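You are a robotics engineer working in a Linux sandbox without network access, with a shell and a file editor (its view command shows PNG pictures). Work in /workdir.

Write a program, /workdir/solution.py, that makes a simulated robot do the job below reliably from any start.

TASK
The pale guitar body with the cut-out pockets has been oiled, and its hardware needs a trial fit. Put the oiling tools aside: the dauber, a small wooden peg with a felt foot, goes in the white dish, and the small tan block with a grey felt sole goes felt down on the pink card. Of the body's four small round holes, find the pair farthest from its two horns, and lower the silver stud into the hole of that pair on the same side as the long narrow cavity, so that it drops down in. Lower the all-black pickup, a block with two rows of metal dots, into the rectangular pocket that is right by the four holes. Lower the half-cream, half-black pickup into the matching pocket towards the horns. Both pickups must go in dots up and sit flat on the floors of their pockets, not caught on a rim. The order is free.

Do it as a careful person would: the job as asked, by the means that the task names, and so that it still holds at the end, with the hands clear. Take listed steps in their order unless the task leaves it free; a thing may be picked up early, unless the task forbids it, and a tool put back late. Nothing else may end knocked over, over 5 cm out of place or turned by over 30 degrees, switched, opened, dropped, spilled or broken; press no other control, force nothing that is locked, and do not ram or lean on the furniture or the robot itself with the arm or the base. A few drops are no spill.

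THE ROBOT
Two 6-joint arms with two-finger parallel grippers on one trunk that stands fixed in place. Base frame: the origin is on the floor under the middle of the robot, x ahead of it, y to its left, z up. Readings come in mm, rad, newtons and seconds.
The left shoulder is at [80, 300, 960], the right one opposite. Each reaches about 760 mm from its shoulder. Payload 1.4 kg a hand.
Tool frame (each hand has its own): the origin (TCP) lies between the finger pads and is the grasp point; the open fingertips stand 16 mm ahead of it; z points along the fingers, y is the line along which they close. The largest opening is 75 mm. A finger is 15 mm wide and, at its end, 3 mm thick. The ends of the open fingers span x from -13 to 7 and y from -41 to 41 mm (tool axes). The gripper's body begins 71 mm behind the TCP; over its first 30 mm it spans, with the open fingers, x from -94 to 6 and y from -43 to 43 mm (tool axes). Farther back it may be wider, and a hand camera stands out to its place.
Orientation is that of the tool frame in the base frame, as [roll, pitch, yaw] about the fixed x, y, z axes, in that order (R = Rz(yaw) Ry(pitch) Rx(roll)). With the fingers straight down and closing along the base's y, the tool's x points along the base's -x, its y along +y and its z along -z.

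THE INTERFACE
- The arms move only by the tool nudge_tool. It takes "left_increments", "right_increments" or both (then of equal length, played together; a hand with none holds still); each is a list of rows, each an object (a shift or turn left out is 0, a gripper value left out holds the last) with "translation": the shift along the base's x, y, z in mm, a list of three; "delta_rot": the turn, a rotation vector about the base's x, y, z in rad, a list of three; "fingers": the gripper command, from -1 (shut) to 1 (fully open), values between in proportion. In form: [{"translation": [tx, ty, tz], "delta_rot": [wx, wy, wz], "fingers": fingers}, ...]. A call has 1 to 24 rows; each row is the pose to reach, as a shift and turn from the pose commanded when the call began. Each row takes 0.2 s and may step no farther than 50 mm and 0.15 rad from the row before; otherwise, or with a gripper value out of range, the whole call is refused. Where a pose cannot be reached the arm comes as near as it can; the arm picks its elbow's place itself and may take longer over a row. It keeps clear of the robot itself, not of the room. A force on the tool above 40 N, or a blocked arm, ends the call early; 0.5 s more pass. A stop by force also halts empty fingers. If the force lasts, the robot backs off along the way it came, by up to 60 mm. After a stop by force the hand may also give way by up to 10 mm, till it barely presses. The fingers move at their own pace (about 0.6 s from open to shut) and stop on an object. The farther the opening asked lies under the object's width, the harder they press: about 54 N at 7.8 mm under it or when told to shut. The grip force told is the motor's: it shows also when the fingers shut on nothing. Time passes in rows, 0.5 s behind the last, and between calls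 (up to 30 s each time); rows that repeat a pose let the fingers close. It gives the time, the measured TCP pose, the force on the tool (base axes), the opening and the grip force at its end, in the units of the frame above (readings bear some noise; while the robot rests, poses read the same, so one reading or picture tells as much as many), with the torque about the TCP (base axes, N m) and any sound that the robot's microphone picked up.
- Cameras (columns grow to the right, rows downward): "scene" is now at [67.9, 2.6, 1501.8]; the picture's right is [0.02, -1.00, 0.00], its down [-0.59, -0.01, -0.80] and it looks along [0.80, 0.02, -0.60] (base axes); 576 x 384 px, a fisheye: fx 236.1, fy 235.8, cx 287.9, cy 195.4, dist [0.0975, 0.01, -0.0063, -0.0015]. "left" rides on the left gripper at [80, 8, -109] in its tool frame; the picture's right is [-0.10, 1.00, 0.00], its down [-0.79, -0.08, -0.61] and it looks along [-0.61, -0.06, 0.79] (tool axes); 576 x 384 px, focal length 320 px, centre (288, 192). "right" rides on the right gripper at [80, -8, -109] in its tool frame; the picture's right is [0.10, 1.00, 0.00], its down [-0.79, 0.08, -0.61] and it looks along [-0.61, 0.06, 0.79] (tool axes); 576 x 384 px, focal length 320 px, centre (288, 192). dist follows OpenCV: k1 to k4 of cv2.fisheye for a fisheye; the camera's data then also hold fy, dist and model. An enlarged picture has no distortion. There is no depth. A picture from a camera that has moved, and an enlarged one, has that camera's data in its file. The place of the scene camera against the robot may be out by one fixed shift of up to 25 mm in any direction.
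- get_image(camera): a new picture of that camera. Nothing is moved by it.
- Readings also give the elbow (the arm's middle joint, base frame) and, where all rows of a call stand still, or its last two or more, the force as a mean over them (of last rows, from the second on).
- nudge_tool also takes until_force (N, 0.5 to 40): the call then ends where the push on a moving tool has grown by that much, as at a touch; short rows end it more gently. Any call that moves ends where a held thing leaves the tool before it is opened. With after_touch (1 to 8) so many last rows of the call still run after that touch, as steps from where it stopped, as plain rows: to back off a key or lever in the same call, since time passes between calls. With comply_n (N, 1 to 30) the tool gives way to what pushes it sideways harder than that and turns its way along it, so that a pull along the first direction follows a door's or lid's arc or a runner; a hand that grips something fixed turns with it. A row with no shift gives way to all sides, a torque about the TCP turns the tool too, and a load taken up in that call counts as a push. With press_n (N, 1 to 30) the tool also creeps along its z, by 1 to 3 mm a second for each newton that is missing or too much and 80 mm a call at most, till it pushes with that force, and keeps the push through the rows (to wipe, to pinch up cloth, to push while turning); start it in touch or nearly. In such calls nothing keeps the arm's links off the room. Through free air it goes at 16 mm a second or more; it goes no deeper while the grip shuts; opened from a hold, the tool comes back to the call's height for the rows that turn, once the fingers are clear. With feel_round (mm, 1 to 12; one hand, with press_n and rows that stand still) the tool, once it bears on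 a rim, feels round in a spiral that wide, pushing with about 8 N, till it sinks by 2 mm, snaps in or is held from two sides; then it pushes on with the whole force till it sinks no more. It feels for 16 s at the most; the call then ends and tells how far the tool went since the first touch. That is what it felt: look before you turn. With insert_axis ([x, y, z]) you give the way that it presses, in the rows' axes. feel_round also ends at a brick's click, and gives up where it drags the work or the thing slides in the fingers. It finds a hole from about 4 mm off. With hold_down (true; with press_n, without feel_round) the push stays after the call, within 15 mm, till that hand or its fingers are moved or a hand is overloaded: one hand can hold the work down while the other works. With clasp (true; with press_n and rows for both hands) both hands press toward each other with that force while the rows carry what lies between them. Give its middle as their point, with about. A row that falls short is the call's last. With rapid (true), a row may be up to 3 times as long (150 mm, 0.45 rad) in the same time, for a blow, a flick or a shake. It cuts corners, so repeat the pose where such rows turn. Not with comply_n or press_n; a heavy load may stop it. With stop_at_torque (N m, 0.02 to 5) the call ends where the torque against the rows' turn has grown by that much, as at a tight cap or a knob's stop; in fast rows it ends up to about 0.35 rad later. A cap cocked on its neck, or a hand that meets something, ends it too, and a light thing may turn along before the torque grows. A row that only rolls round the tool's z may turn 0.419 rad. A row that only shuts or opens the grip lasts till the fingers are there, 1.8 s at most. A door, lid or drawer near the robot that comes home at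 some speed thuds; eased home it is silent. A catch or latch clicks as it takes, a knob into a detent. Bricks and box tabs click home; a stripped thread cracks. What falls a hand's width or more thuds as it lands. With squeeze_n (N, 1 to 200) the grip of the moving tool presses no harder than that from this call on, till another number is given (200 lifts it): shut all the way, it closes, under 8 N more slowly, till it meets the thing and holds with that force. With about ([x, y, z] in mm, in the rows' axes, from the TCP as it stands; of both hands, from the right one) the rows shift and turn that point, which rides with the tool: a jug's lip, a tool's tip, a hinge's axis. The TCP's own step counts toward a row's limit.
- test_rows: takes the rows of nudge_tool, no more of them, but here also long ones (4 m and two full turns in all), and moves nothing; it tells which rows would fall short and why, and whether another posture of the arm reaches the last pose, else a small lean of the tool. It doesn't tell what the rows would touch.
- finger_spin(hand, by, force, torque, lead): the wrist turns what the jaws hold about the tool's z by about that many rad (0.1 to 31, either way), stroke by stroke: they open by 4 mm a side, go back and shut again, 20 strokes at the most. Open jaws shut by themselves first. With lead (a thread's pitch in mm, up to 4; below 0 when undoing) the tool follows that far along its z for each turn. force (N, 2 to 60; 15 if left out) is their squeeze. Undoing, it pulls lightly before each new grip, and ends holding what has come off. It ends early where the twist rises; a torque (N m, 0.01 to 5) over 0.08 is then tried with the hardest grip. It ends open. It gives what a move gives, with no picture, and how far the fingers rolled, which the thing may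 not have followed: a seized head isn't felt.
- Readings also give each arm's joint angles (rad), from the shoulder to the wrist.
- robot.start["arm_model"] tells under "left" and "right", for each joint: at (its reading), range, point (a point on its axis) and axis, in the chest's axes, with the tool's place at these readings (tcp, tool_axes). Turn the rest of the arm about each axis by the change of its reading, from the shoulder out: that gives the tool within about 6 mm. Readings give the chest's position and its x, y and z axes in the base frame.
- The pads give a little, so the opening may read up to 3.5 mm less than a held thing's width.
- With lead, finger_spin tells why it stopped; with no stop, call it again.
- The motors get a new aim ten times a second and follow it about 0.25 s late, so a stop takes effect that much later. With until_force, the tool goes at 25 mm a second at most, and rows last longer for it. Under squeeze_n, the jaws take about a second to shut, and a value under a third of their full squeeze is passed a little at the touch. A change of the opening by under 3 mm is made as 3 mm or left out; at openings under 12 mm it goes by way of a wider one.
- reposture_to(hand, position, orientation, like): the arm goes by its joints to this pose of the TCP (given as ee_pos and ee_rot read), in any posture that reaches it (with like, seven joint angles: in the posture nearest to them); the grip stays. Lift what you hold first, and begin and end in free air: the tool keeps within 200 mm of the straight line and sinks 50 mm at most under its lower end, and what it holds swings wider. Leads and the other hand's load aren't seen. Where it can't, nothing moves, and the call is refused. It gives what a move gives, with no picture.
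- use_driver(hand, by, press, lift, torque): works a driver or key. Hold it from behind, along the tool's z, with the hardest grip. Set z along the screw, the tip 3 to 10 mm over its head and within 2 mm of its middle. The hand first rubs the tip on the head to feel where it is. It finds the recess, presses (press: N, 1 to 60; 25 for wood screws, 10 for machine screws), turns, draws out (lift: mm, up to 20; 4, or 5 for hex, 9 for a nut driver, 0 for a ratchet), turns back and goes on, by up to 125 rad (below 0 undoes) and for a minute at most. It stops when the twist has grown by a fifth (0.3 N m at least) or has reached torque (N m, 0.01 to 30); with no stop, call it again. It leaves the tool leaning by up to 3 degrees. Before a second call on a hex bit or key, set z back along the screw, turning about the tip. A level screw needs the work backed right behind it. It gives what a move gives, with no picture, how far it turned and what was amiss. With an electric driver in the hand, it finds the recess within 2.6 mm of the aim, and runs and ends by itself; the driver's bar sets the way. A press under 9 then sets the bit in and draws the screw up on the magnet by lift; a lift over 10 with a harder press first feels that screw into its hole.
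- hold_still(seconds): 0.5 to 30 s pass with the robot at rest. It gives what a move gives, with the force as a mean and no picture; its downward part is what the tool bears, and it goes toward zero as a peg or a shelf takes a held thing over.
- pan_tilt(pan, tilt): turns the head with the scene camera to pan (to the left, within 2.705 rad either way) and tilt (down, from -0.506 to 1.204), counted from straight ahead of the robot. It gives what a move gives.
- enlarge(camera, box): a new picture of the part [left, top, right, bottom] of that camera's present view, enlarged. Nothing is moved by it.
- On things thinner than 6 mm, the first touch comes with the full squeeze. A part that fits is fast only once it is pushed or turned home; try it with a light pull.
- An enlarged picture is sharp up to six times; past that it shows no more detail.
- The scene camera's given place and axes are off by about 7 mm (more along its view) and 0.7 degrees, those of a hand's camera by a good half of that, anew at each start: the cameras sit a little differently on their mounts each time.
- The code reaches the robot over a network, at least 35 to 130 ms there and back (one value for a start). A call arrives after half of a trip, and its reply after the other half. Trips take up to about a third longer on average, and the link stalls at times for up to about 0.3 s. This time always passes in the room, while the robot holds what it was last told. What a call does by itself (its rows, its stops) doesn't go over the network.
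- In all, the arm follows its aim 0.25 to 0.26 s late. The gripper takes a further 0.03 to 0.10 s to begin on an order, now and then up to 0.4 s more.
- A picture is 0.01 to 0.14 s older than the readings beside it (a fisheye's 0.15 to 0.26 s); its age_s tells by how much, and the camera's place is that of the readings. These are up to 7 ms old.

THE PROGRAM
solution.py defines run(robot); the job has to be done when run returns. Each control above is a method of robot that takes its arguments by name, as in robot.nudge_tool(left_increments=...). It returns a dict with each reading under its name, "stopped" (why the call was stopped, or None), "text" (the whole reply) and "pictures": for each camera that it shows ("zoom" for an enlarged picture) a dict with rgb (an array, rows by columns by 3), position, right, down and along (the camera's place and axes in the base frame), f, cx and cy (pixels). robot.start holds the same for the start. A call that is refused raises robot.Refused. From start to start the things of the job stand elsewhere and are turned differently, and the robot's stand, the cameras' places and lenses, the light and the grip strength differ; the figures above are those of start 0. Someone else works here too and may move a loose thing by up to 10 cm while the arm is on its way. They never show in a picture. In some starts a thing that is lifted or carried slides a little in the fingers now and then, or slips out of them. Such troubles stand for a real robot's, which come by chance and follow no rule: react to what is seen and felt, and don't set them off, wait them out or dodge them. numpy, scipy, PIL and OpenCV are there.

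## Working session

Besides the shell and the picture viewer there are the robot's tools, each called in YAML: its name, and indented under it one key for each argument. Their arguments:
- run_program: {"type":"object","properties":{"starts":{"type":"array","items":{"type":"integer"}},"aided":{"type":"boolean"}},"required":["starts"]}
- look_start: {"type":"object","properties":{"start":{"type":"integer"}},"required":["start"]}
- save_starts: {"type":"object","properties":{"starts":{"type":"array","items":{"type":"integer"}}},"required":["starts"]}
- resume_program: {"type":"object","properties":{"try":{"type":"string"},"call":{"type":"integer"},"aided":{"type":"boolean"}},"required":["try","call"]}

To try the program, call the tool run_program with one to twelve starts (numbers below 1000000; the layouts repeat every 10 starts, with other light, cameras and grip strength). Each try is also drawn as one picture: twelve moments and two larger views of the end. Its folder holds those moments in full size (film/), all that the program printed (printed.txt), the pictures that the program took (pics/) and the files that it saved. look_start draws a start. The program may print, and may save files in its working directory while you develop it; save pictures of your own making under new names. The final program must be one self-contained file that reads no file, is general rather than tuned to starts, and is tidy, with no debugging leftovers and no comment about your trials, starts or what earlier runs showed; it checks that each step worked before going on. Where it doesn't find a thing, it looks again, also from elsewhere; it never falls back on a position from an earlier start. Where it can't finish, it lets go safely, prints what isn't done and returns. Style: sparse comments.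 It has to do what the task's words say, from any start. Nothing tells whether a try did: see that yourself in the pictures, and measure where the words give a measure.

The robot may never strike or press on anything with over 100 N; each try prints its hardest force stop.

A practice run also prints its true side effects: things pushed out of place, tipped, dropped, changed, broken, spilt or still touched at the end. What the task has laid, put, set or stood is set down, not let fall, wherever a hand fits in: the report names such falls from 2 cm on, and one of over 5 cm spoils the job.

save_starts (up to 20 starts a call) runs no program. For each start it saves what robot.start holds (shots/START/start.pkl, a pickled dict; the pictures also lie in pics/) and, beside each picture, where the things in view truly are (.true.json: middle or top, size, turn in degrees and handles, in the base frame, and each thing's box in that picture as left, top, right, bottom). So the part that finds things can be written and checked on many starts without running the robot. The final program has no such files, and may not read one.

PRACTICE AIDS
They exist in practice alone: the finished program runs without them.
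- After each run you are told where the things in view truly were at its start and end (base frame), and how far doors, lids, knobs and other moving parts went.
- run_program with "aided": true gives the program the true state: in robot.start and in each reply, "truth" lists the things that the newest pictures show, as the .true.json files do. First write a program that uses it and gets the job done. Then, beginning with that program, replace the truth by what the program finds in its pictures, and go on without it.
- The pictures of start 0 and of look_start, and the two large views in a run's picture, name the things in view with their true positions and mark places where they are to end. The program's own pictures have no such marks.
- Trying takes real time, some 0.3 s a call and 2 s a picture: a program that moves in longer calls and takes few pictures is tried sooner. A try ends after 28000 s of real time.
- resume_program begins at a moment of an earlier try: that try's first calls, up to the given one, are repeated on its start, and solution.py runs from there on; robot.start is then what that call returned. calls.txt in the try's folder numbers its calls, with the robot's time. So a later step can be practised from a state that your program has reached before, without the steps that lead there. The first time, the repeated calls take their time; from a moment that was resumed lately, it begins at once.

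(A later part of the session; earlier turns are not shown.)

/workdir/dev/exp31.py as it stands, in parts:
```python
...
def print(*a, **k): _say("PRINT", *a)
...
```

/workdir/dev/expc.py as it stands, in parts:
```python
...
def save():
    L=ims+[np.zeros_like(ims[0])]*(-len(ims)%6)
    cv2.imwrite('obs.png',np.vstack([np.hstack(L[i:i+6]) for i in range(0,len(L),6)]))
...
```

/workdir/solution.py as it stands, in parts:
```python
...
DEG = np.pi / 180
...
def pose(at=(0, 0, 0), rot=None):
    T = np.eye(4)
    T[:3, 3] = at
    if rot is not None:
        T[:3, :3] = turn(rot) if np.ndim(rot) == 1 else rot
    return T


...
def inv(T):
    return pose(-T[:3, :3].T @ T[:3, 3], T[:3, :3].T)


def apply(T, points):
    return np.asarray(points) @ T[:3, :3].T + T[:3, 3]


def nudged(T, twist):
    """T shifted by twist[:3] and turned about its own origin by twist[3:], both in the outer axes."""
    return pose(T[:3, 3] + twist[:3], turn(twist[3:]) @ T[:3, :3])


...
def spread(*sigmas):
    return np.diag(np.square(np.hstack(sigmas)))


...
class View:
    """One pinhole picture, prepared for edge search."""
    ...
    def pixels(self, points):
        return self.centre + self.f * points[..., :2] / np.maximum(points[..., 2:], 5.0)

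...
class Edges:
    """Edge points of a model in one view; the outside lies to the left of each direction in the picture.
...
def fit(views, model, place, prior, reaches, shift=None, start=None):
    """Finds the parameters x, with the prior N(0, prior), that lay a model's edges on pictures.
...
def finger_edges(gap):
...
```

View /workdir/runs/079_start139/film.png

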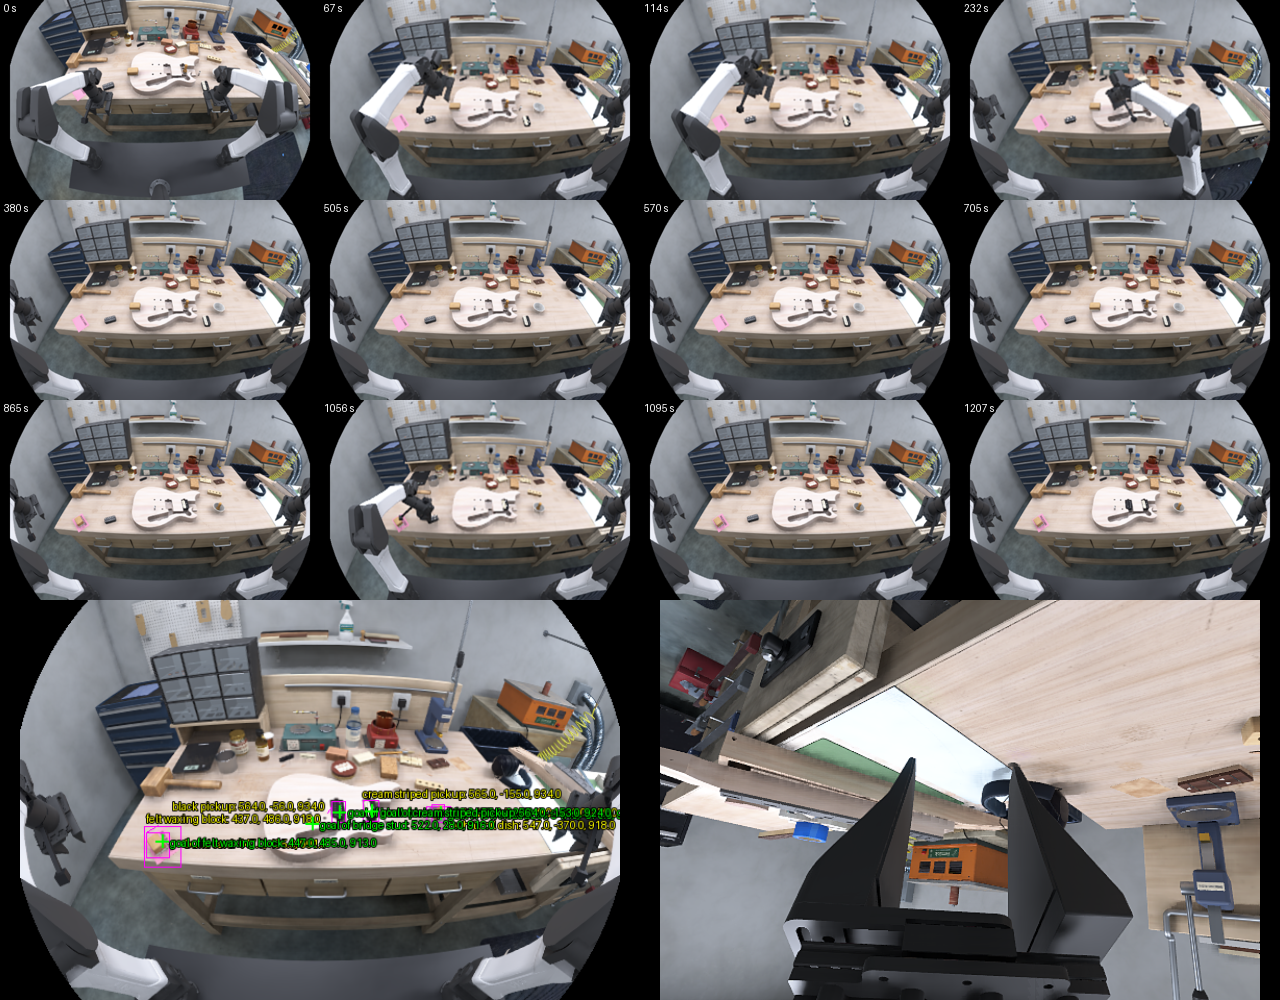

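```bash
cd /workdir; sed -n 260,470p dev/parts/f_world.py
```

```text
        views += [(self.head_view(thing.T[:3, 3], 110), [thing.T])] if thing.T is not None else []
        for spot in spots:
            guesses = []
            for leans, count in (((0, 90, 180), 16), ((22, 45, 68, 112, 135, 158), 30)):  # flat, or else propped up
                matches = [self.overlap(thing, pose(spot, R) @ pose(-thing.shape.middle), evidence, 30)
                           for R in thing.attitudes(leans)]
                for _, T in sorted(matches, key=lambda match: -match[0]):
                    if len(guesses) < count and not any(thing.alike(T, other) for other in guesses):
                        guesses.append(T)
            views.append((self.head_view(spot, 110), guesses))
        rated = []
        for view, guesses in views:
            for T in (rest for guess in guesses for rest in self.rests(thing, guess, heights)):
                T, share = self.refine_fallen(thing, T, view, heights)
                under = heights[self.cell(apply(T, thing.shape.middle))]
                steady = abs(np.sin(2 * lean_of(T))) < 0.28 and apply(T, thing.shape.points)[:, 2].min() < under + 3
                rated.append((share + 0.2 * steady, self.overlap(thing, T, evidence)[0], T))
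        most = max([1] + [covered for _, covered, _ in rated])
        rating, _, T = max(rated, key=lambda entry: entry[0] + 0.5 * entry[1] / most, default=(0, 0, None))
        if rating > 0.65:
            level = self.ground(apply(T, thing.shape.skin / 2)).max()
            thing.astray = lean_of(T) > 8 * DEG or abs(T[2, 3] - level) > 4
            if thing.astray:
                thing.T = T
            elif not self.confirm(thing, [pose([*T[:2, 3], level], bearing(T[:, 0]) * UP)], 0.55):
                thing.T, thing.astray = T, True

    def review(self, seats):
        """Finds each thing where it was or belongs, else anywhere on the bench, also with the head turned aside."""
        missing = list(self.things)
        for pan, leeway in ((0.0, 1), (0.3, 2), (-0.3, 4)):
            self.aim_head(pan)
            try:
                self.survey()
            except Failed as why:
                print(why)
                continue
            for thing in list(missing):
                known = [thing.T] if thing.T is not None else []
                seat = [self.guitar @ seats[thing]] if thing in seats else []
                sunk = known and seat and np.linalg.norm((known[0] - seat[0])[:3, 3]) < 8  # its outline lies in shadow
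                least = 0.55 if sunk else 0.7
                if not self.confirm(thing, known, least) and not self.confirm(thing, seat, 0.65):
                    self.search(thing, self.plan, leeway)
                    if thing.astray and thing.plans and not pan:
                        self.search_fallen(thing, known)
                if thing.T is not None:
                    if not pan:
                        thing.plans = [*thing.plans[:1], self.plan] if thing.astray else [self.plan]
                    missing.remove(thing)
            if not missing:
                return
        if self.guitar is None:
            raise Failed("there is no guitar body to work on")
        for thing in missing:
            thing.T = None

    # ---- hand cameras

    def hand_view(self, arm, points=None):
        """A picture of the hand's camera, enlarged round the points if there are any."""
        if points is None:
            view = View(self.robot.get_image(camera=arm.side)["pictures"][arm.side])
        else:
            pixels = arm.lens.pixels(apply(inv(arm.tool @ arm.mount), points))
            low, high = pixels.min(0), pixels.max(0)
            half = arm.lens.size / 2 * np.clip(((high - low + 36) / arm.lens.size).max(), 0.2, 1)
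            middle = np.clip((low + high) / 2, half, arm.lens.size - half)
            reply = self.robot.enlarge(camera=arm.side, box=[int(v) for v in np.r_[middle - half, middle + half]])
            view = View(reply["pictures"]["zoom"])
        view.hidden = view.cover([apply(inv(arm.mount), solid) for solid in hand_solids(arm.gap)], int(view.f / 120))
        return view

    def scout(self, arm, thing):
        """Searches the part of the bench that the hand's camera sees."""
        view = self.hand_view(arm)
        self.sight_guitar(arm, [view])
        return self.search(thing, self.plan_view([view], arm.tool @ arm.mount), 2, arm)

    def sight(self, arm, views, model, T, prior, reach):
        """Fits a model standing near T together with the arm's errors. Returns its pose, or None if it isn't there."""
        reading = views[0].told @ inv(arm.told_mount)
        arm.arrive(reading)
        corrected, screws, n = arm.corrector(reading), arm.screws(reading), len(arm.error)

        def search(cov, twist):
            return best_fit(views, model, lambda x: inv(corrected(arm.error + x[:n]) @ arm.mount) @ nudged(T, x[n:]),
                            block_diag(cov, prior), (reach, 3), np.r_[np.zeros(n - 6), twist, np.zeros(6)])
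        found = search(arm.cov, np.zeros(6))
        if found.share < 0.7:  # the wrist may have settled otherwise than it reads
            loose = screws * np.array([[0.2], [0.2], [0.3], [1.5], [1], [1]]) * DEG
            cov = arm.cov + block_diag(np.zeros((n - 6, n - 6)), loose.T @ loose + spread([3] * 3, [0] * 3))
            roll = np.r_[0, 0, 0, views[0].told[:3, 2]]
            twists = np.outer((0, 2, -2), screws[3]) if arm.calibrated else np.outer((3, -3, 6, -6), roll)
            other = max((search(cov, twist * DEG) for twist in twists), key=lambda result: result.hits)
            found = other if other.hits > 1.1 * found.hits else found
        if found.share < 0.55 or found.hits < 25:
            return None
        arm.error, arm.cov = arm.error + found.x[:n], found.cov[:n, :n]
        return nudged(T, found.x[n:])

    def sight_guitar(self, arm, views, reach=18):
        prior = spread([0.2] * 3, [0.05 * DEG] * 3)
        return self.sight(arm, views, self.guitar_model, self.guitar, prior, reach) is not None

    def sight_thing(self, arm, thing, view, reach):
        prior = spread([reach / 2, reach / 2, 0.5], [0.2 * DEG, 0.2 * DEG, 6 * DEG if thing.period else 1e-4])
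        if thing.astray:
            prior = spread([reach / 2, reach / 2, 1.5], [reach / 2 * DEG] * 3)
        distance = np.linalg.norm(thing.T[:3, 3] - (arm.tool @ arm.mount)[:3, 3])
        T = self.sight(arm, [view], self.model(thing, thing.T), thing.T, prior, int(reach * view.f / distance))
        if T is None:
            return False
        level = pose([*T[:2, 3], thing.T[2, 3]], turn_between(thing.T, T)[2] * UP) @ pose(rot=thing.T[:3, :3])
        thing.T = T if thing.astray else level
        return True

    def sight_propped(self, arm, thing, head):
        """Settles a thing's slope, which one picture leaves open, by the head camera's and the hand's together."""
        self.sight_guitar(arm, [self.hand_view(arm)])
        hand = self.hand_view(arm, apply(thing.T, thing.shape.middle) + box(*[(-40, 40)] * 3))
        eye, middle = head.told @ self.eye_error, pose(thing.shape.middle)
        hand.beside = inv(arm.tool @ arm.mount) @ eye

        def moved(T, twist):
            return nudged(T @ middle, twist) @ inv(middle)

        def rated(T):
            for reaches in ([12, 12] + NEAR[:-1], NEAR[4:]):
                found = fit([head, hand], self.model(thing, T), lambda x: inv(eye) @ moved(T, x),
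                            spread([5] * 3, [10 * DEG] * 3), reaches)
                T = moved(T, found.x)
            return found.share ** 2 * found.hits, found.share, T
        best, chance = [rated(thing.T)], np.random.default_rng(0)
        for size in (1.5, 1.5, 1, 1, 0.5):
            twists = size * chance.normal(size=(24, 6)) * np.repeat([3.5, 9 * DEG], 3)
            best += [rated(moved(T, twist)) for (_, _, T), twist in zip(itertools.cycle(best), twists)]
            best = sorted(best, key=lambda entry: -entry[0])[:4]
        _, share, T = best[0]
        if share > 0.6:
            thing.T = T

    def sight_held(self, arm, view):
        """Measures how the thing lies in the fingers: between the pads it may slide down, and seldom swings."""
        thing, pivot = arm.held, pose(PAD)
        own = inv(pivot) @ arm.first_hold
        last = twist_between(pivot, arm.hold @ inv(own))
        down = np.r_[-arm.tool[2, :3], 0, 0, 0]
        grazing = thing.period and unit((inv(arm.hold) @ arm.mount)[:3, 3] - thing.grip_height * UP)[2] < 0.3
        model = self.model(thing, arm.tool @ arm.hold, 0 if grazing else np.inf)  # a far edge then blurs into the near
        problem = [view], model, lambda x: inv(arm.mount) @ nudged(pivot, x) @ own
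        firm, loose = (spread([3, 0.5, 3], np.array([1.2, swing, 1.2]) * DEG) for swing in (0.15, 2))
        millimetre = int(view.f / 130)
        fits = [fit(*problem, firm, [millimetre + 2] * 2 + NEAR[2:], start=last + slide * down)
                for slide in np.arange(-1.5, 10, 1.5)]
        fits.append(best_fit(*problem, loose, (8 * millimetre, 3), last))
        fits = [one for one in fits if one.share > 0.5 and one.hits > 25]
        if not fits:
            raise Failed(f"the {thing.name} does not lie in the fingers as it should")
        found = max(fits, key=lambda one: one.merit - min(np.linalg.norm((one.x - last)[:3]) / 25, 0.12)
                    - 0.03 * (one.x[4] / DEG) ** 2)
        arm.hold = nudged(pivot, found.x) @ own
        thing.T = arm.tool @ arm.hold

    def sight_swing(self, arm):
        """Measures how far a thing that hangs clear has swung between the pads."""
        thing, pivot = arm.held, pose(PAD)
        view = self.hand_view(arm, apply(thing.T, 1.1 * thing.shape.points))
        model, down = self.model(thing, thing.T), np.r_[-arm.tool[2, :3], 0, 0, 0]
        prior, reaches = spread([3, 0.5, 3], np.array([1.2, 0.15, 1.2]) * DEG), [int(view.f / 130) + 2] * 2 + NEAR[2:]
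        rated = []
        for degrees, slide in itertools.product(range(-18, 19, 3), (-1.5, 0, 1.5, 3)):
            own = pose(rot=[0, degrees * DEG, 0]) @ inv(pivot) @ arm.first_hold
            found = fit([view], model, lambda x: inv(arm.mount) @ nudged(pivot, x) @ own, prior, reaches,
                        start=slide * down)
            rated.append((found.merit - np.linalg.norm(found.x[:3]) / 50 - abs(degrees) / 250, own, found.x))
        _, own, x = max(rated, key=lambda entry: entry[0])
        arm.first_hold, arm.hold = pivot @ own, nudged(pivot, x) @ own
        thing.T = arm.tool @ arm.hold

    def sight_seated(self, arm, thing, play):
        """Measures how high and how level a thing lies in an opening that leaves it so much play."""
        view = self.hand_view(arm, apply(thing.T, 1.3 * thing.shape.points))
        self.sight_guitar(arm, [self.hand_view(arm), view])
        prior = spread([play, play, 3], [play * DEG] * 3)
        T = self.sight(arm, [view], self.model(thing, thing.T), thing.T, prior, int(view.f / 30))
        if T is not None:
            thing.T = T

    def calibrate(self, arm):
        """Finds the hand's camera against its own fingers, then the arm's errors against the guitar."""
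        offset = self.guitar[:3, 3] - arm.shoulder
        at = arm.shoulder + unit(offset * [1, 1, 0]) * min(np.linalg.norm(offset[:2]) - 150, 470)
        for height in (110, 80, 140):
            arm.move(arm.eased(pose([*at[:2], TOP + height], hand_axes(arm.azimuth(at), 25 * DEG))), gap=75)
            view = self.hand_view(arm)
            hidden, view.hidden = view.hidden, np.zeros_like(view.hidden)
            edges = finger_edges(arm.gap)
            found = fit([view], lambda v, T: Edges(v, T, *edges), lambda x: inv(nudged(arm.told_mount, x)),
                        spread([5] * 3, [0.4 * DEG] * 3), [20, 20, 14, 10, 8, 6, 4, 3, 2], (20, 2))
            if found.share > 0.6:
                arm.mount, view.hidden = nudged(arm.told_mount, found.x), hidden
                if self.sight_guitar(arm, [view], 66):
                    arm.calibrated = True
                    return
        raise Failed(f"the {arm.side} hand's camera does not find its bearings")
```

```bash
cd /workdir; cat dev/parts/e_arm.py; ls runs/079_start139/pics | grep png | grep -v -e scene -e zoom | head -40 | tr '\n' ' '
```

```text
# ---------------------------------------------------------------- the arms

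PAD = np.array([-1.5, 0, 7.0])  # the middle of the pads' ends, where things are taken


def finger_edges(gap):
    points, directions = [], []
    for side in (1, -1):
        line = FINGER * [1, side, 1] + [0, side * gap / 2, 0]
        for a, b, count in zip(line, line[1:], (12, 12, 2, 5, 12)):
            points.append(np.linspace(a + 0.15 * (b - a), b - 0.15 * (b - a), count))
            directions.append(np.tile(-side * unit(b - a), (count, 1)))
    points = np.vstack(points)
    return points, np.vstack(directions), np.tile(LIGHTER, (len(points), 1)).astype(float)


def hand_solids(gap):
    """The fingers and the gripper's body as convex solids in the tool's frame."""
    tip = np.vstack([FINGER[1:], [[-6, 2.8, 15.6], [-27, 6, -12], [6, 0, -12]]])
    root = np.vstack([FINGER[[0, 1, 5]], [[6, 0, -12], [6, 0, -71], [6, 25, -71], [-60, 0, -71], [-60, 25, -71]]])
    fingers = [part * [1, side, 1] + [0, side * gap / 2, 0] for side in (1, -1) for part in (tip, root)]
    return fingers + [box((-94, 6), (-43, 43), (-101, -71))]


class Arm:
    """One arm. The world's frame is the one the head camera sees; the arm learns how its readings differ from it."""

    UPPER, FORE, WRIST = 264.0, 252.2, 74.0
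    WRIST_CENTRE = np.array([-43.6, 0, -166.5])
    # Errors: the base's twist, joints two to five, droop with reach, the tool's twist, and a twist that holds nearby.
    PRIOR = spread([15, 15, 4], np.array([0.3, 0.3, 1.0]) * DEG, np.array([0.4, 0.5, 2, 1.8, 0.2]) * DEG,
                   [3] * 3, np.array([1.5, 1.5, 3.5]) * DEG, [2] * 3, [0.3 * DEG] * 3)
    BANDS = np.array([5, 10, 7, 6, 5, 4.5]) / 1000  # how far each joint trails its aim through friction and play
    PLAY = 0.0025  # the first joint's share of that which its reading does not show
    STIFFNESS = np.array([80, 80, 80, 10, 10, 10]) * 1000.0  # of the joints' drives, N mm per rad
    FLEX = 0.45  # mm per N by which the readings sink under a push while the tool stands still

    def __init__(self, robot, side):
        self.robot, self.side, self.state = robot, side, robot.start
        self.sign = 1 if side == "left" else -1
        self.shoulder = np.array([60.0, 300.0 * self.sign, 960.0])
        self.lens = View(robot.start["pictures"][side])
        self.told_mount = self.mount = inv(self.reading) @ self.lens.told
        self.error, self.cov = np.zeros(len(self.PRIOR)), self.PRIOR.copy()
        self.last_look = self.reading
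        self.slack, self.play = np.zeros(6), 0.0
        self.calibrated = False
        self.held = self.hold = self.first_hold = self.origin = None

    @property
    def reading(self):
        axes = Rotation.from_euler("xyz", self.state[self.side + "_ee_rot"]).as_matrix()
        return pose(self.state[self.side + "_ee_pos"], axes)

    @property
    def gap(self):
        return self.state[self.side + "_finger_gap"]

    @property
    def swing(self):
        """The first joint's turn to the left; the two arms count it in mirrored ways."""
        return -self.sign * self.state[self.side + "_joint angles"][0]

    @property
    def tool(self):
        return self.corrected(self.reading)

    def azimuth(self, point):
        return bearing(point[:2] - self.shoulder[:2])

    def posture(self, reading):
        """Places and axes of the joints, and how much room the tightest of them has left (rad)."""
        centre = apply(reading, self.WRIST_CENTRE)
        azimuth = self.azimuth(centre)
        out, across = np.array([np.cos(azimuth), np.sin(azimuth), 0]), np.array([-np.sin(azimuth), np.cos(azimuth), 0])
        fingers = reading[:3, 2]
        link = unit(fingers - (fingers @ across) * across)
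        shoulder, wrist = self.shoulder + 20 * out, centre - self.WRIST * link
        span = np.linalg.norm(wrist - shoulder)
        straight = (span ** 2 - self.UPPER ** 2 - self.FORE ** 2) / (2 * self.UPPER * self.FORE)
        bend = np.arccos(np.clip(straight, -1, 1))
        slant = np.arctan2((wrist - shoulder) @ out, wrist[2] - shoulder[2])
        upper = slant - bend * self.FORE / (self.UPPER + self.FORE)
        elbow = shoulder + self.UPPER * (np.sin(upper) * out + np.cos(upper) * UP)
        pitch = wrap(np.arctan2(link @ out, link[2]) - upper - bend) - 0.24
        hinge = np.cross(across, link)
        roll = np.arctan2(hinge @ reading[:3, 1], hinge @ reading[:3, 0])
        room = min(bend - 0.25 - 5 * max(straight - 1, 0), 2.7 - bend, 4 * (1.51 - abs(pitch)), 2.0 - abs(roll),
                   1.35 - abs(np.arcsin(fingers @ across)), 2 * (upper + 0.6))
        return [(shoulder - 20 * out, UP), (shoulder, across), (elbow, across), (wrist, across), (centre, hinge),
                (centre, fingers)], room

    def screws(self, reading):
        """The tool's twist for a unit turn of each joint, a row to the joint."""
        joints, _ = self.posture(reading)
        return np.array([np.r_[np.cross(axis, reading[:3, 3] - point), axis] for point, axis in joints])

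    def nearness(self, reading):
        twist = twist_between(self.last_look, reading)
        return np.exp(-(np.linalg.norm(twist[:3]) + 150 * np.linalg.norm(twist[3:])) / 250)

    def arrive(self, reading):
        """Lets the error that held near the last look fade on the way to this one."""
        fade = np.r_[np.ones(17), np.full(6, min(self.nearness(reading), 0.99))]
        self.error = fade * self.error
        self.cov = np.outer(fade, fade) * self.cov + (1 - fade ** 2) * self.PRIOR
        if self.nearness(reading) < 0.999:
            loose = self.screws(reading) * np.array([[1.2], [0.3], [0.3], [0.5], [2.5], [2.5]]) / 1000
            self.cov[17:, 17:] += loose.T @ loose
        self.last_look = reading

    def corrector(self, reading):
        """The tool's pose in the world at this reading, as a function of the errors."""
        screws, near = self.screws(reading), self.nearness(reading)
        droop = screws[1] * (np.linalg.norm(reading[:2, 3] - self.shoulder[:2]) - 500) / 100

        def corrected(error):
            base = nudged(pose(self.shoulder), error[:6]) @ pose(-self.shoulder)
            twist = np.r_[self.play, error[6:10], 0] @ screws + error[10] * droop + near * error[17:]
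            return base @ nudged(reading, twist) @ pose(error[11:14], error[14:17])
        return corrected

    def corrected(self, reading):
        return self.corrector(reading)(self.error)

    def reading_for(self, T):
        reading = T
        for _ in range(3):
            reading = reading @ inv(self.corrected(reading)) @ T
        return reading

    def room(self, T):
        base = nudged(pose(self.shoulder), self.error[:6]) @ pose(-self.shoulder)
        return self.posture(inv(base) @ T @ inv(pose(self.error[11:14], self.error[14:17])))[1]

    def eased(self, T):
        """T with the fingers tilted outward as far as it takes to be in reach."""
        azimuth = self.azimuth(T[:3, 3])
        tilts = [nudged(T, np.r_[0, 0, 0, np.sin(azimuth), -np.cos(azimuth), 0] * k * DEG) for k in range(25)]
        return max(tilts, key=lambda tilted: min(self.room(tilted), 0.2))

    def above(self, T, height):
        """T raised and drawn back along the fingers' heading, which keeps it in reach."""
        return self.eased(pose(T[:3, 3] + height * (UP - 0.6 * T[:3, 2] * [1, 1, 0]), T[:3, :3]))

    def body(self, gap):
        """Points on the fingers, the gripper and the camera, in the tool's frame."""
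        camera = apply(self.mount, box((-13, 0, 13), (-13, 13), (-28, -14, 0)))
        lines = [FINGER * [1, side, 1] + [0, side * gap / 2, 0] for side in (1, -1)]
        lines += [box([6], [side * gap / 2], (15, -71)) for side in (1, -1)]
        return np.vstack([camera, *hand_solids(gap), *(along(line, 5)[0] for line in lines)])

    def command(self, start, aims, gap=None):
        twists = [twist_between(start, aim) for aim in aims]
        rows = [{"translation": twist[:3].tolist(), "delta_rot": twist[3:].tolist()} for twist in twists]
        if gap is not None:
            rows = [dict(row, fingers=float(np.clip(gap / 37.5 - 1, -1, 1))) for row in rows]
        try:
            self.state = self.robot.nudge_tool(**{self.side + "_increments": rows})
        except self.robot.Refused as why:
            raise Failed(f"a move of the {self.side} arm was refused: {why}")

    def aims(self, poses):
        """What to command for these readings so that each joint's slack is taken up on the way, and the slack then."""
        slack, aims = self.slack, []
        taken_up = slack @ self.screws(self.reading)
        for before, T in zip([self.reading] + poses, poses):
            screws = self.screws(T)
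            limit = np.maximum(self.BANDS, np.abs(slack))
            turns = np.linalg.lstsq(screws.T, twist_between(before, T), rcond=1e-6)[0]
            slack = np.clip(slack + 4 * turns, -limit, limit)
            aims.append(nudged(T, slack @ screws - taken_up))
        return aims, slack

    def send(self, poses, gap=None):
        """Goes through these readings in one call, and learns from where it ends how much slack is taken up."""
        aims, slack = self.aims(poses)
        screws = self.screws(poses[-1])
        swing = self.swing
        self.command(self.reading, aims, gap)
        play = np.clip(self.play + swing - self.swing, -self.PLAY, self.PLAY)
        miss = twist_between(poses[-1], self.reading) + (play - self.play) * screws[0]
        doubt = spread(0.5 * self.BANDS) @ screws
        slack = slack - 0.7 * doubt @ np.linalg.solve(screws.T @ doubt + spread([0.7] * 3, [0.002] * 3), miss)
        self.slack, self.play = np.clip(slack, -1.2 * self.BANDS, 1.2 * self.BANDS), play
        if self.state["stopped"]:
            raise Failed(f"the {self.side} arm was stopped: {self.state['stopped']}")

    def loaded(self, reading, force):
        """The aim at which the soft joints push straight down with this force while the tool stays at the reading."""
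        aim, pads = reading, apply(reading, PAD)
        for (point, axis), stiffness in zip(self.posture(reading)[0][::-1], self.STIFFNESS[::-1]):
            aim = pose(point, axis * (axis @ np.cross(pads - point, -force * UP)) / stiffness) @ pose(-point) @ aim
        return aim

    def press(self, force, sink, approach=()):
        """Pushes straight down on what may give way by about that far, and eases off again where it got to.

        The approach, pairs of a reading and a force, is played first.
        """
        start, light = approach[-1] if approach else (self.reading, 0)
        ramp = np.minimum(np.arange(1, 12) / 8, 1)
        poses, forces = zip(*approach, *((raised(start, -s * sink), light + s * (force - light)) for s in ramp))
        aims, self.slack = self.aims(list(poses))
        lead = twist_between(poses[-1], aims[-1])
        aims = [self.reading, *map(self.loaded, aims, forces)]
        for first in range(1, len(aims), 24):
            self.command(aims[first - 1], aims[first:first + 24])
            if self.state["stopped"]:  # a stop takes the push off by itself
                self.slack = np.zeros(6)
                return
        rest = nudged(raised(start, min(self.reading[2, 3] - start[2, 3] + self.FLEX * force, 0)), lead)
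        self.command(aims[-1], [self.loaded(rest, s * force) for s in np.linspace(1, 0, 7)[1:]])

    def path(self, start, goal, step):
        """Readings between two, along an arc round the shoulder."""
        swing = wrap(self.azimuth(goal[:3, 3]) - self.azimuth(start[:3, 3]))

        def swung(T, angle):
            return pose(self.shoulder, angle * UP) @ pose(-self.shoulder) @ T
        twist = twist_between(start, swung(goal, -swing))
        radius = max(np.linalg.norm(T[:2, 3] - self.shoulder[:2]) for T in (start, goal))
        length = np.hypot(np.linalg.norm(twist[:3]), radius * swing)
        count = int(max(length / step, (np.linalg.norm(twist[3:]) + abs(swing)) / 0.085, 3)) + 1
        return [swung(nudged(start, s * twist), s * swing) for s in np.arange(1, count + 1) / count]

    def travel(self, *goals, step=22, gap=None):
        poses = [self.reading]
        for goal in goals:
            poses += self.path(poses[-1], goal, step)
        for first in range(1, len(poses), 24):
            shift = twist_between(poses[first - 1], self.reading)
            self.send([nudged(T, shift) for T in poses[first:first + 24]], gap)

    def move(self, *goals, **options):
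        self.travel(*map(self.reading_for, goals), **options)

    def settle(self, goal, across=1.0, height=1.5, angle=0.8 * DEG, tries=5):
        before = np.inf
        for left in range(tries, -1, -1):
            miss = twist_between(self.tool, goal)
            there = np.linalg.norm(miss[:2]) < across and abs(miss[2]) < height and np.linalg.norm(miss[3:]) < angle
            blocked, before = -miss[2] > max(0.75 * before, 7), abs(miss[2])
            if there or blocked or not left:
                return there
            self.move(nudged(self.tool, 0.8 * miss), step=8)

    def set_gap(self, gap):
        self.send([self.reading] * 2, gap)

    def check_grip(self):
        self.state = self.robot.hold_still(seconds=1.0)
        if self.held and self.gap < 2.5:
            print(f"the {self.held.name} slipped out of the fingers")
            self.held.astray = True
            self.held.T = self.held = None

    def park(self):
        self.travel(pose((300, 560 * self.sign, 1100), hand_axes(48 * DEG * self.sign, 35 * DEG)))
000_left.png 000_right.png 032_left.png 034_left.png 037_left.png 058_left.png 060_left.png 063_left.png 084_left.png 086_left.png 089_left.png 1001_left.png 1026_right.png 1042_right.png 1045_right.png 1048_right.png 1051_right.png 1054_right.png 1057_right.png 1062_right.png 110_left.png 112_left.png 114_left.png 136_left.png 138_left.png 146_right.png 151_right.png 167_right.png 171_right.png 174_right.png 185_right.png 189_right.png 194_right.png 217_left.png 252_left.png 284_left.png 315_left.png 346_left.png 375_left.png 407_left.png 
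```

```bash
cd /workdir/runs/079_start139/pics; python3 - <<'E'
from PIL import Image
fs=['032_left','034_left','037_left','136_left','138_left','146_right']
ims=[Image.open(f+'.png').convert('RGB') for f in fs]
W=Image.new('RGB',(576*3,384*2))
for k,i in enumerate(ims): W.paste(i,((k%3)*576,(k//3)*384))
W.save('/workdir/m.png')
E
cat 032_left.json; ls | grep png | sort -n | sed -n 140,290p | tr '\n' ' '; cat /workdir/dev/parts/c_vision.py | sed -n 60,225p
```

```text
{"position": [349.7, 108.6, 1113.9], "right": [0.6444, 0.7638, 0.0358], "down": [0.3076, -0.3018, 0.9024], "along": [0.7001, -0.5705, -0.4295], "f": 320.5, "cx": 288.0, "cy": 192.0, "age_s": 0.04}278_zoom.png 279_zoom.png 280_zoom.png 281_zoom.png 284_left.png 285_zoom.png 289_zoom.png 292_zoom.png 301_scene.png 302_zoom.png 303_zoom.png 304_zoom.png 305_zoom.png 306_zoom.png 307_zoom.png 308_zoom.png 309_zoom.png 310_zoom.png 311_zoom.png 312_zoom.png 315_left.png 316_zoom.png 320_zoom.png 322_zoom.png 332_scene.png 333_zoom.png 334_zoom.png 335_zoom.png 336_zoom.png 337_zoom.png 338_zoom.png 339_zoom.png 340_zoom.png 341_zoom.png 342_zoom.png 343_zoom.png 346_left.png 347_zoom.png 350_zoom.png 352_zoom.png 361_scene.png 362_zoom.png 363_zoom.png 364_zoom.png 365_zoom.png 366_zoom.png 367_zoom.png 368_zoom.png 369_zoom.png 370_zoom.png 371_zoom.png 372_zoom.png 375_left.png 376_zoom.png 379_zoom.png 381_zoom.png 393_scene.png 394_zoom.png 395_zoom.png 396_zoom.png 397_zoom.png 398_zoom.png 399_zoom.png 400_zoom.png 401_zoom.png 402_zoom.png 403_zoom.png 404_zoom.png 407_left.png 408_zoom.png 411_zoom.png 413_zoom.png 422_scene.png 423_zoom.png 424_zoom.png 425_zoom.png 426_zoom.png 427_zoom.png 428_zoom.png 429_zoom.png 430_zoom.png 431_zoom.png 432_zoom.png 433_zoom.png 436_left.png 437_zoom.png 439_zoom.png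 441_zoom.png 454_scene.png 455_zoom.png 456_zoom.png 457_zoom.png 458_zoom.png 459_zoom.png 460_zoom.png 461_zoom.png 462_zoom.png 463_zoom.png 464_zoom.png 465_zoom.png 468_left.png 469_zoom.png 473_zoom.png 475_zoom.png 484_scene.png 485_zoom.png 486_zoom.png 487_zoom.png 488_zoom.png 489_zoom.png 490_zoom.png 491_zoom.png 492_zoom.png 493_zoom.png 494_zoom.png 495_zoom.png 498_left.png 499_zoom.png 503_zoom.png 505_zoom.png 516_scene.png 517_zoom.png 518_zoom.png 519_zoom.png 520_zoom.png 521_zoom.png 522_zoom.png 523_zoom.png 524_zoom.png 525_zoom.png 526_zoom.png 527_zoom.png 530_left.png 531_zoom.png 535_zoom.png 537_zoom.png 549_scene.png 550_zoom.png 551_zoom.png 552_zoom.png 553_zoom.png 554_zoom.png 555_zoom.png 556_zoom.png 557_zoom.png 558_zoom.png 559_zoom.png 560_zoom.png 563_left.png 564_zoom.png 567_zoom.png         seen = apply(T, points)
        pixels = view.pixels(seen)
        keep = view.inside(pixels) & (seen[:, 2] > 20)
        at = pixels[keep].round().astype(int)
        free = view.hidden[at[:, 1], at[:, 0]] == 0
        keep[keep] = free if hidden is None else free & (hidden[at[:, 1], at[:, 0]] == 0)
        self.view, self.points, self.shades, self.pixels = view, points[keep], shades[keep], pixels[keep]
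        ahead = unit(view.pixels(apply(T, self.points + 0.05 * directions[keep])) - self.pixels)
        self.normals = np.c_[ahead[:, 1], -ahead[:, 0]]

    def motions(self, T):
        """How each point's pixel moves with a twist of the model in the camera's axes."""
        seen = apply(T, self.points)
        shift = np.zeros((len(seen), 2, 3))
        shift[:, 0, 0] = shift[:, 1, 1] = 1
        shift[:, :, 2] = -seen[:, :2] / seen[:, 2:]
        shift *= self.view.f / seen[:, 2, None, None]
        return np.dstack([shift, np.cross((seen - T[:3, 3])[:, None], shift)])

    def strength(self, change):
        expected = np.einsum("n...c,nc->n...", change, self.shades)
        free = ~self.shades.any(1)
        expected[free] = np.linalg.norm(change[free] * [1, 1.5, 1.5], axis=-1)
        return expected

    def search(self, reach):
        """Distance along each normal to the likeliest edge, and that edge's contrast."""
        steps = np.arange(-reach - 1, reach + 1.01, 0.5)
        line = self.pixels[:, None] + self.normals[:, None] * steps[:, None]
        side = self.normals[:, None, ::-1] * [1, -1]
        profile = sum(self.view.sample(self.view.lab, line + k * side) for k in (-1.2, 0, 1.2)) / 3
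        slope, steps = self.strength(profile[:, 2:] - profile[:, :-2]), steps[2:-2]
        before, here, after = slope[:, :-2], slope[:, 1:-1], slope[:, 2:]
        merit = np.where((here > before) & (here >= after), np.clip(here, 0, 10), 0)
        merit = merit * np.exp(-0.5 * (steps / reach) ** 2)
        best = np.arange(len(merit)), merit.argmax(1)
        a, b, c = before[best], here[best], after[best]
        offset = np.clip(0.25 * (a - c) / np.minimum(a - 2 * b + c, -1e-6), -0.5, 0.5)
        return steps[best[1]] + offset, np.where(merit[best] > 0, b, 0)

    def best_shift(self, reach, step):
        """The picture shift that lays these edges best on the picture's own."""
        if len(self.points) < 8:
            return np.zeros(2)
        smooth = cv2.GaussianBlur(self.view.lab, (0, 0), 0.6 * step)
        grid = np.arange(-(reach // step), reach // step + 1) * step
        shifts = np.array(list(itertools.product(grid, grid)), float)
        spots = self.pixels[:, None] + shifts
        across = 0.5 * step * self.normals[:, None]
        change = self.view.sample(smooth, spots + across) - self.view.sample(smooth, spots - across)
        across = across[..., ::-1] * [1, -1]
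        lengthwise = self.view.sample(smooth, spots + across) - self.view.sample(smooth, spots - across)
        slope = self.strength(change)
        merit = slope / (np.abs(slope) + 2 * np.linalg.norm(lengthwise, axis=-1) + 1.5)
        merit = (merit * self.view.inside(spots) * (self.view.sample(self.view.hidden, spots) == 0)).mean(0)
        return shifts[merit.argmax()]


Fit = namedtuple("Fit", "x cov share hits merit")
NEAR = [8, 8, 6, 4, 4, 3, 2]  # reaches of the edge search in pixels, round by round


def fit(views, model, place, prior, reaches, shift=None, start=None):
    """Finds the parameters x, with the prior N(0, prior), that lay a model's edges on pictures.

    place(x) is the model's pose in the first picture's camera, and a view's beside is that camera's pose in its own.
    shift = (reach, step) first slides the model over the first picture.
    """
    x = np.zeros(len(prior)) if start is None else np.array(start, float)
    known = np.linalg.inv(prior)
    T = place(x)
    twists = np.array([twist_between(T, place(x + d)) / d.sum() for d in np.diag(1e-3 * np.sqrt(np.diag(prior)))]).T
    if shift:
        edges = model(views[0], T)
        goal = edges.pixels + edges.best_shift(*shift)
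        for _ in range(3 if len(goal) else 0):
            T = place(x)
            J = edges.motions(T).reshape(-1, 6) @ twists
            miss = (goal - views[0].pixels(apply(T, edges.points))).ravel()
            weight = 2.0 / len(goal)
            x = x + np.linalg.solve(known + weight * J.T @ J, weight * J.T @ miss - known @ x)
    for least in reaches:
        placed = place(x)
        A, b, found = known.copy(), -known @ x, np.zeros(0)
        for view in views:
            T = view.beside @ placed
            edges = model(view, T)
            if len(edges.points) < 3:
                continue
            scale = view.f / apply(T, edges.points)[:, 2]
            reach = max(least, round(0.7 * np.median(scale)))
            miss, contrast = edges.search(reach)
            J = np.einsum("nij,ni->nj", edges.motions(T), edges.normals)
            J = J @ np.kron(np.eye(2), view.beside[:3, :3]) @ twists
            trust = (contrast > 0.8) * np.minimum(contrast / 4, 1) / (1 + (3 * miss / reach) ** 2) ** 2
            # Neighbouring points share their errors, so many of them count no more than a few dozen.
            weight = trust / (0.15 * reach ** 2) * min(1, 60 / len(miss))
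            A += J.T @ (J * weight[:, None])
            b += J.T @ (weight * miss)
            found = np.r_[found, contrast * (np.abs(miss) < np.maximum(1.3, 0.5 * scale))]
        x = x + np.linalg.solve(A, b)
    hits, count = int((found > 1.2).sum()), max(len(found), 1)
    return Fit(x, np.linalg.inv(A), hits / count, hits, np.minimum(found / 10, 1).sum() / count)


def best_fit(views, model, place, prior, shift, start=None):
    """Tries nearer and wider searches, with and without sliding first, till one finds most of the edges."""
    fits = []
    for reaches, slide in itertools.product((NEAR, [24, 24, 20, 16, 12, 12] + NEAR), (shift, None)):
        fits.append(fit(views, model, place, prior, reaches, slide, start))
        if fits[-1].share > 0.8:
            break
    return max(fits, key=lambda found: found.hits)


class Shape:
    """A thing as a stack of convex solids, the lowest last, each with the shade of its outline and its tint.

    Marks show between two elevations; the sole's solids show from below only.
    """

    def __init__(self, solids, marks=(), sole=()):
        self.solids, self.marks, self.sole = list(solids), marks, list(sole)
        self.tints = list(dict.fromkeys(tint for _, _, tint in self.solids + self.sole))
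        self.points = np.vstack([solid for solid, _, _ in solids])
        self.skin = np.vstack([along(closed(solid), 4)[0] for solid, _, _ in solids])
        self.middle = self.points[:, 2].max() / 2 * UP

    def stencil(self, view, T, corner, size):
        """A square of the picture with the thing drawn in it, a channel to each of its tints."""
        eye, stencil = inv(T)[:3, 3], np.zeros((size, size, len(self.tints)), np.float32)
        for solid, _, tint in sorted(self.solids + self.sole * int(eye[2] < 0),
                                     key=lambda part: -np.linalg.norm(part[0].mean(0) - eye)):
            corners = (view.pixels(apply(T, solid)) - corner).round().astype(np.int32)
            cv2.fillConvexPoly(stencil, cv2.convexHull(corners), [float(tint == one) for one in self.tints])
        return stencil

    def outline(self, view, T):
        eye, hulls = inv(T)[:3, 3], []
        solids, shades, _ = zip(*self.solids, *self.sole * int(eye[2] < 0))
        for solid in solids:
            pixels = view.pixels(apply(T, solid)).astype(np.float32)
            order = cv2.convexHull(pixels, clockwise=False, returnPoints=False)[:, 0]
            hulls.append((solid[order], pixels[order]))
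        spacing = max(0.5, 3.0 * T[2, 3] / view.f)
        found = []
        for k, ((corners, _), shade) in enumerate(zip(hulls, shades)):
            if shade is None:
                continue
            points, directions = along(closed(corners), spacing)
            pixels = view.pixels(apply(T, points))
            keep = np.ones(len(points), bool)
            foremost = eye[2] < 0 and k == len(hulls) - 1
            for _, other in [] if foremost else hulls[:k] + hulls[k + 1:]:
                sides = unit(np.roll(other, -1, 0) - other)
                offset = pixels[:, None] - other
                keep &= (sides[:, 0] * offset[..., 1] - sides[:, 1] * offset[..., 0]).min(1) < 0.3
            found.append((points[keep], directions[keep], np.tile(shade, (keep.sum(), 1))))
        for line, shade, lowest, highest in self.marks:
            if lowest < unit(eye - line.mean(0))[2] <= highest:
                points, directions = along(closed(line[::-1]), spacing)
                found.append((points, directions, np.tile(shade, (len(points), 1))))
        return [np.vstack(column).astype(float) for column in zip(*found)]
```

View /workdir/m.png

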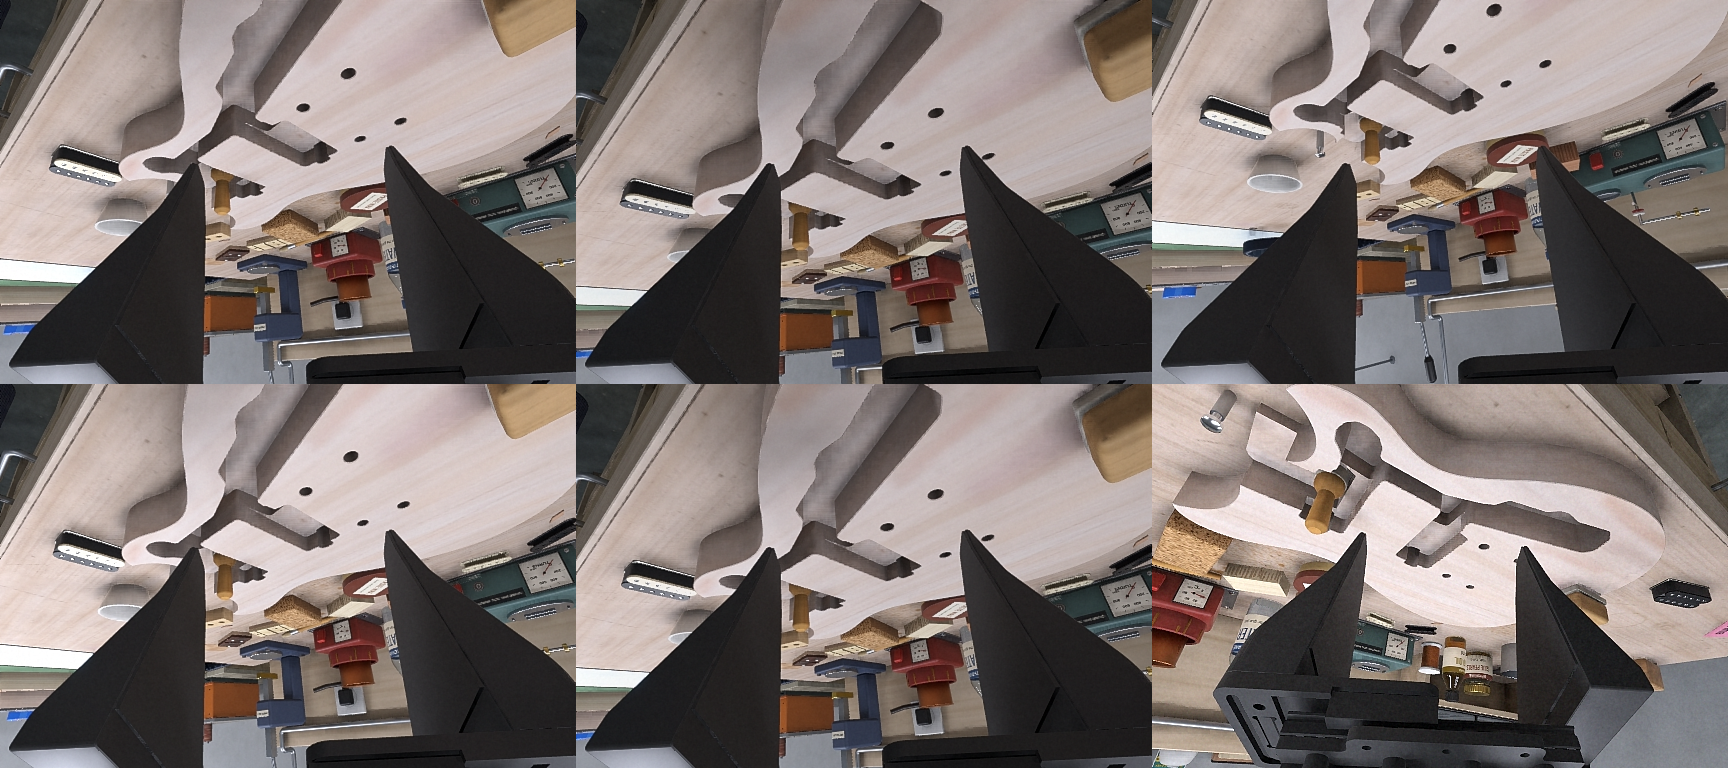

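```bash
cd /workdir/dev; cat > t68.py <<'E'
import sys,glob,json,os
from PIL import Image
exec(open('/workdir/solution.py').read())
def load(f):
    d=json.load(open(f[:-4]+'.json'));d['rgb']=np.array(Image.open(f).convert('RGB'));return d
def told(run,side):
    # told mount from the start picture
    import re
    return None
MOUNT={'left':pose([80,8,-109],np.array([[-0.10,1,0],[-0.79,-0.08,-0.61],[-0.61,-0.06,0.79]]).T),'right':pose([80,-8,-109],np.array([[0.10,1,0],[-0.79,0.08,-0.61],[-0.61,0.06,0.79]]).T)}
for k,M in MOUNT.items():
    u,_,v=np.linalg.svd(M[:3,:3]);M[:3,:3]=u@v
def ff(f,side,prior=None,reaches=[20,20,14,10,8,6,4,3,2],shift=(20,2),gap=74.9,start=None):
    view=View(load(f));edges=finger_edges(gap)
    prior=spread([5]*3,[0.4*DEG]*3) if prior is None else prior
    found=fit([view],lambda v,T:Edges(v,T,*edges),lambda x:inv(nudged(MOUNT[side],x)),prior,reaches,shift,start)
    return view,found
def draw(view,side,x,gap=74.9):
    im=cv2.resize(view.rgb,None,fx=2,fy=2,interpolation=cv2.INTER_CUBIC)
    for xx,c in ((np.zeros(6),(255,0,0)),(x,(0,255,0))):
        for p in view.pixels(apply(inv(nudged(MOUNT[side],xx)),finger_edges(gap)[0])): cv2.circle(im,tuple(int(v) for v in 2*p+0.5),2,c,-1)
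    return im
np.set_printoptions(precision=2,suppress=True)
if __name__=='__main__':
    ims=[]
    for n in ('032','034','037','058','060','063','136','138'):
        v,f=ff(f'/workdir/runs/079_start139/pics/{n}_left.png','left');print(n,round(f.share,2),f.hits,f.x[:3],f.x[3:]/DEG)
        if n in('032','138'): ims.append(draw(v,'left',f.x))
    Image.fromarray(np.vstack(ims)).save('/workdir/m.png')
E
python3 t68.py
```

```text
032 0.55 47 [-2.79  0.61  5.91] [-0.34 -0.27  0.24]
034 0.53 46 [ 0.94 -6.33 -0.81] [ 0.22 -0.1  -0.09]
037 0.49 42 [-2.97  0.5   6.39] [-0.29 -0.27  0.17]
058 0.53 46 [-1.19  1.51  3.27] [-0.32 -0.23  0.19]
060 0.51 44 [-1.58  1.33  4.06] [-0.33 -0.27  0.22]
063 0.59 51 [-4.09 -0.09  8.02] [-0.31 -0.28  0.25]
136 0.53 46 [-0.74  1.76  2.84] [-0.31 -0.28  0.17]
138 0.63 54 [ 0.03 -5.94  0.6 ] [ 0.25 -0.11 -0.15]
```

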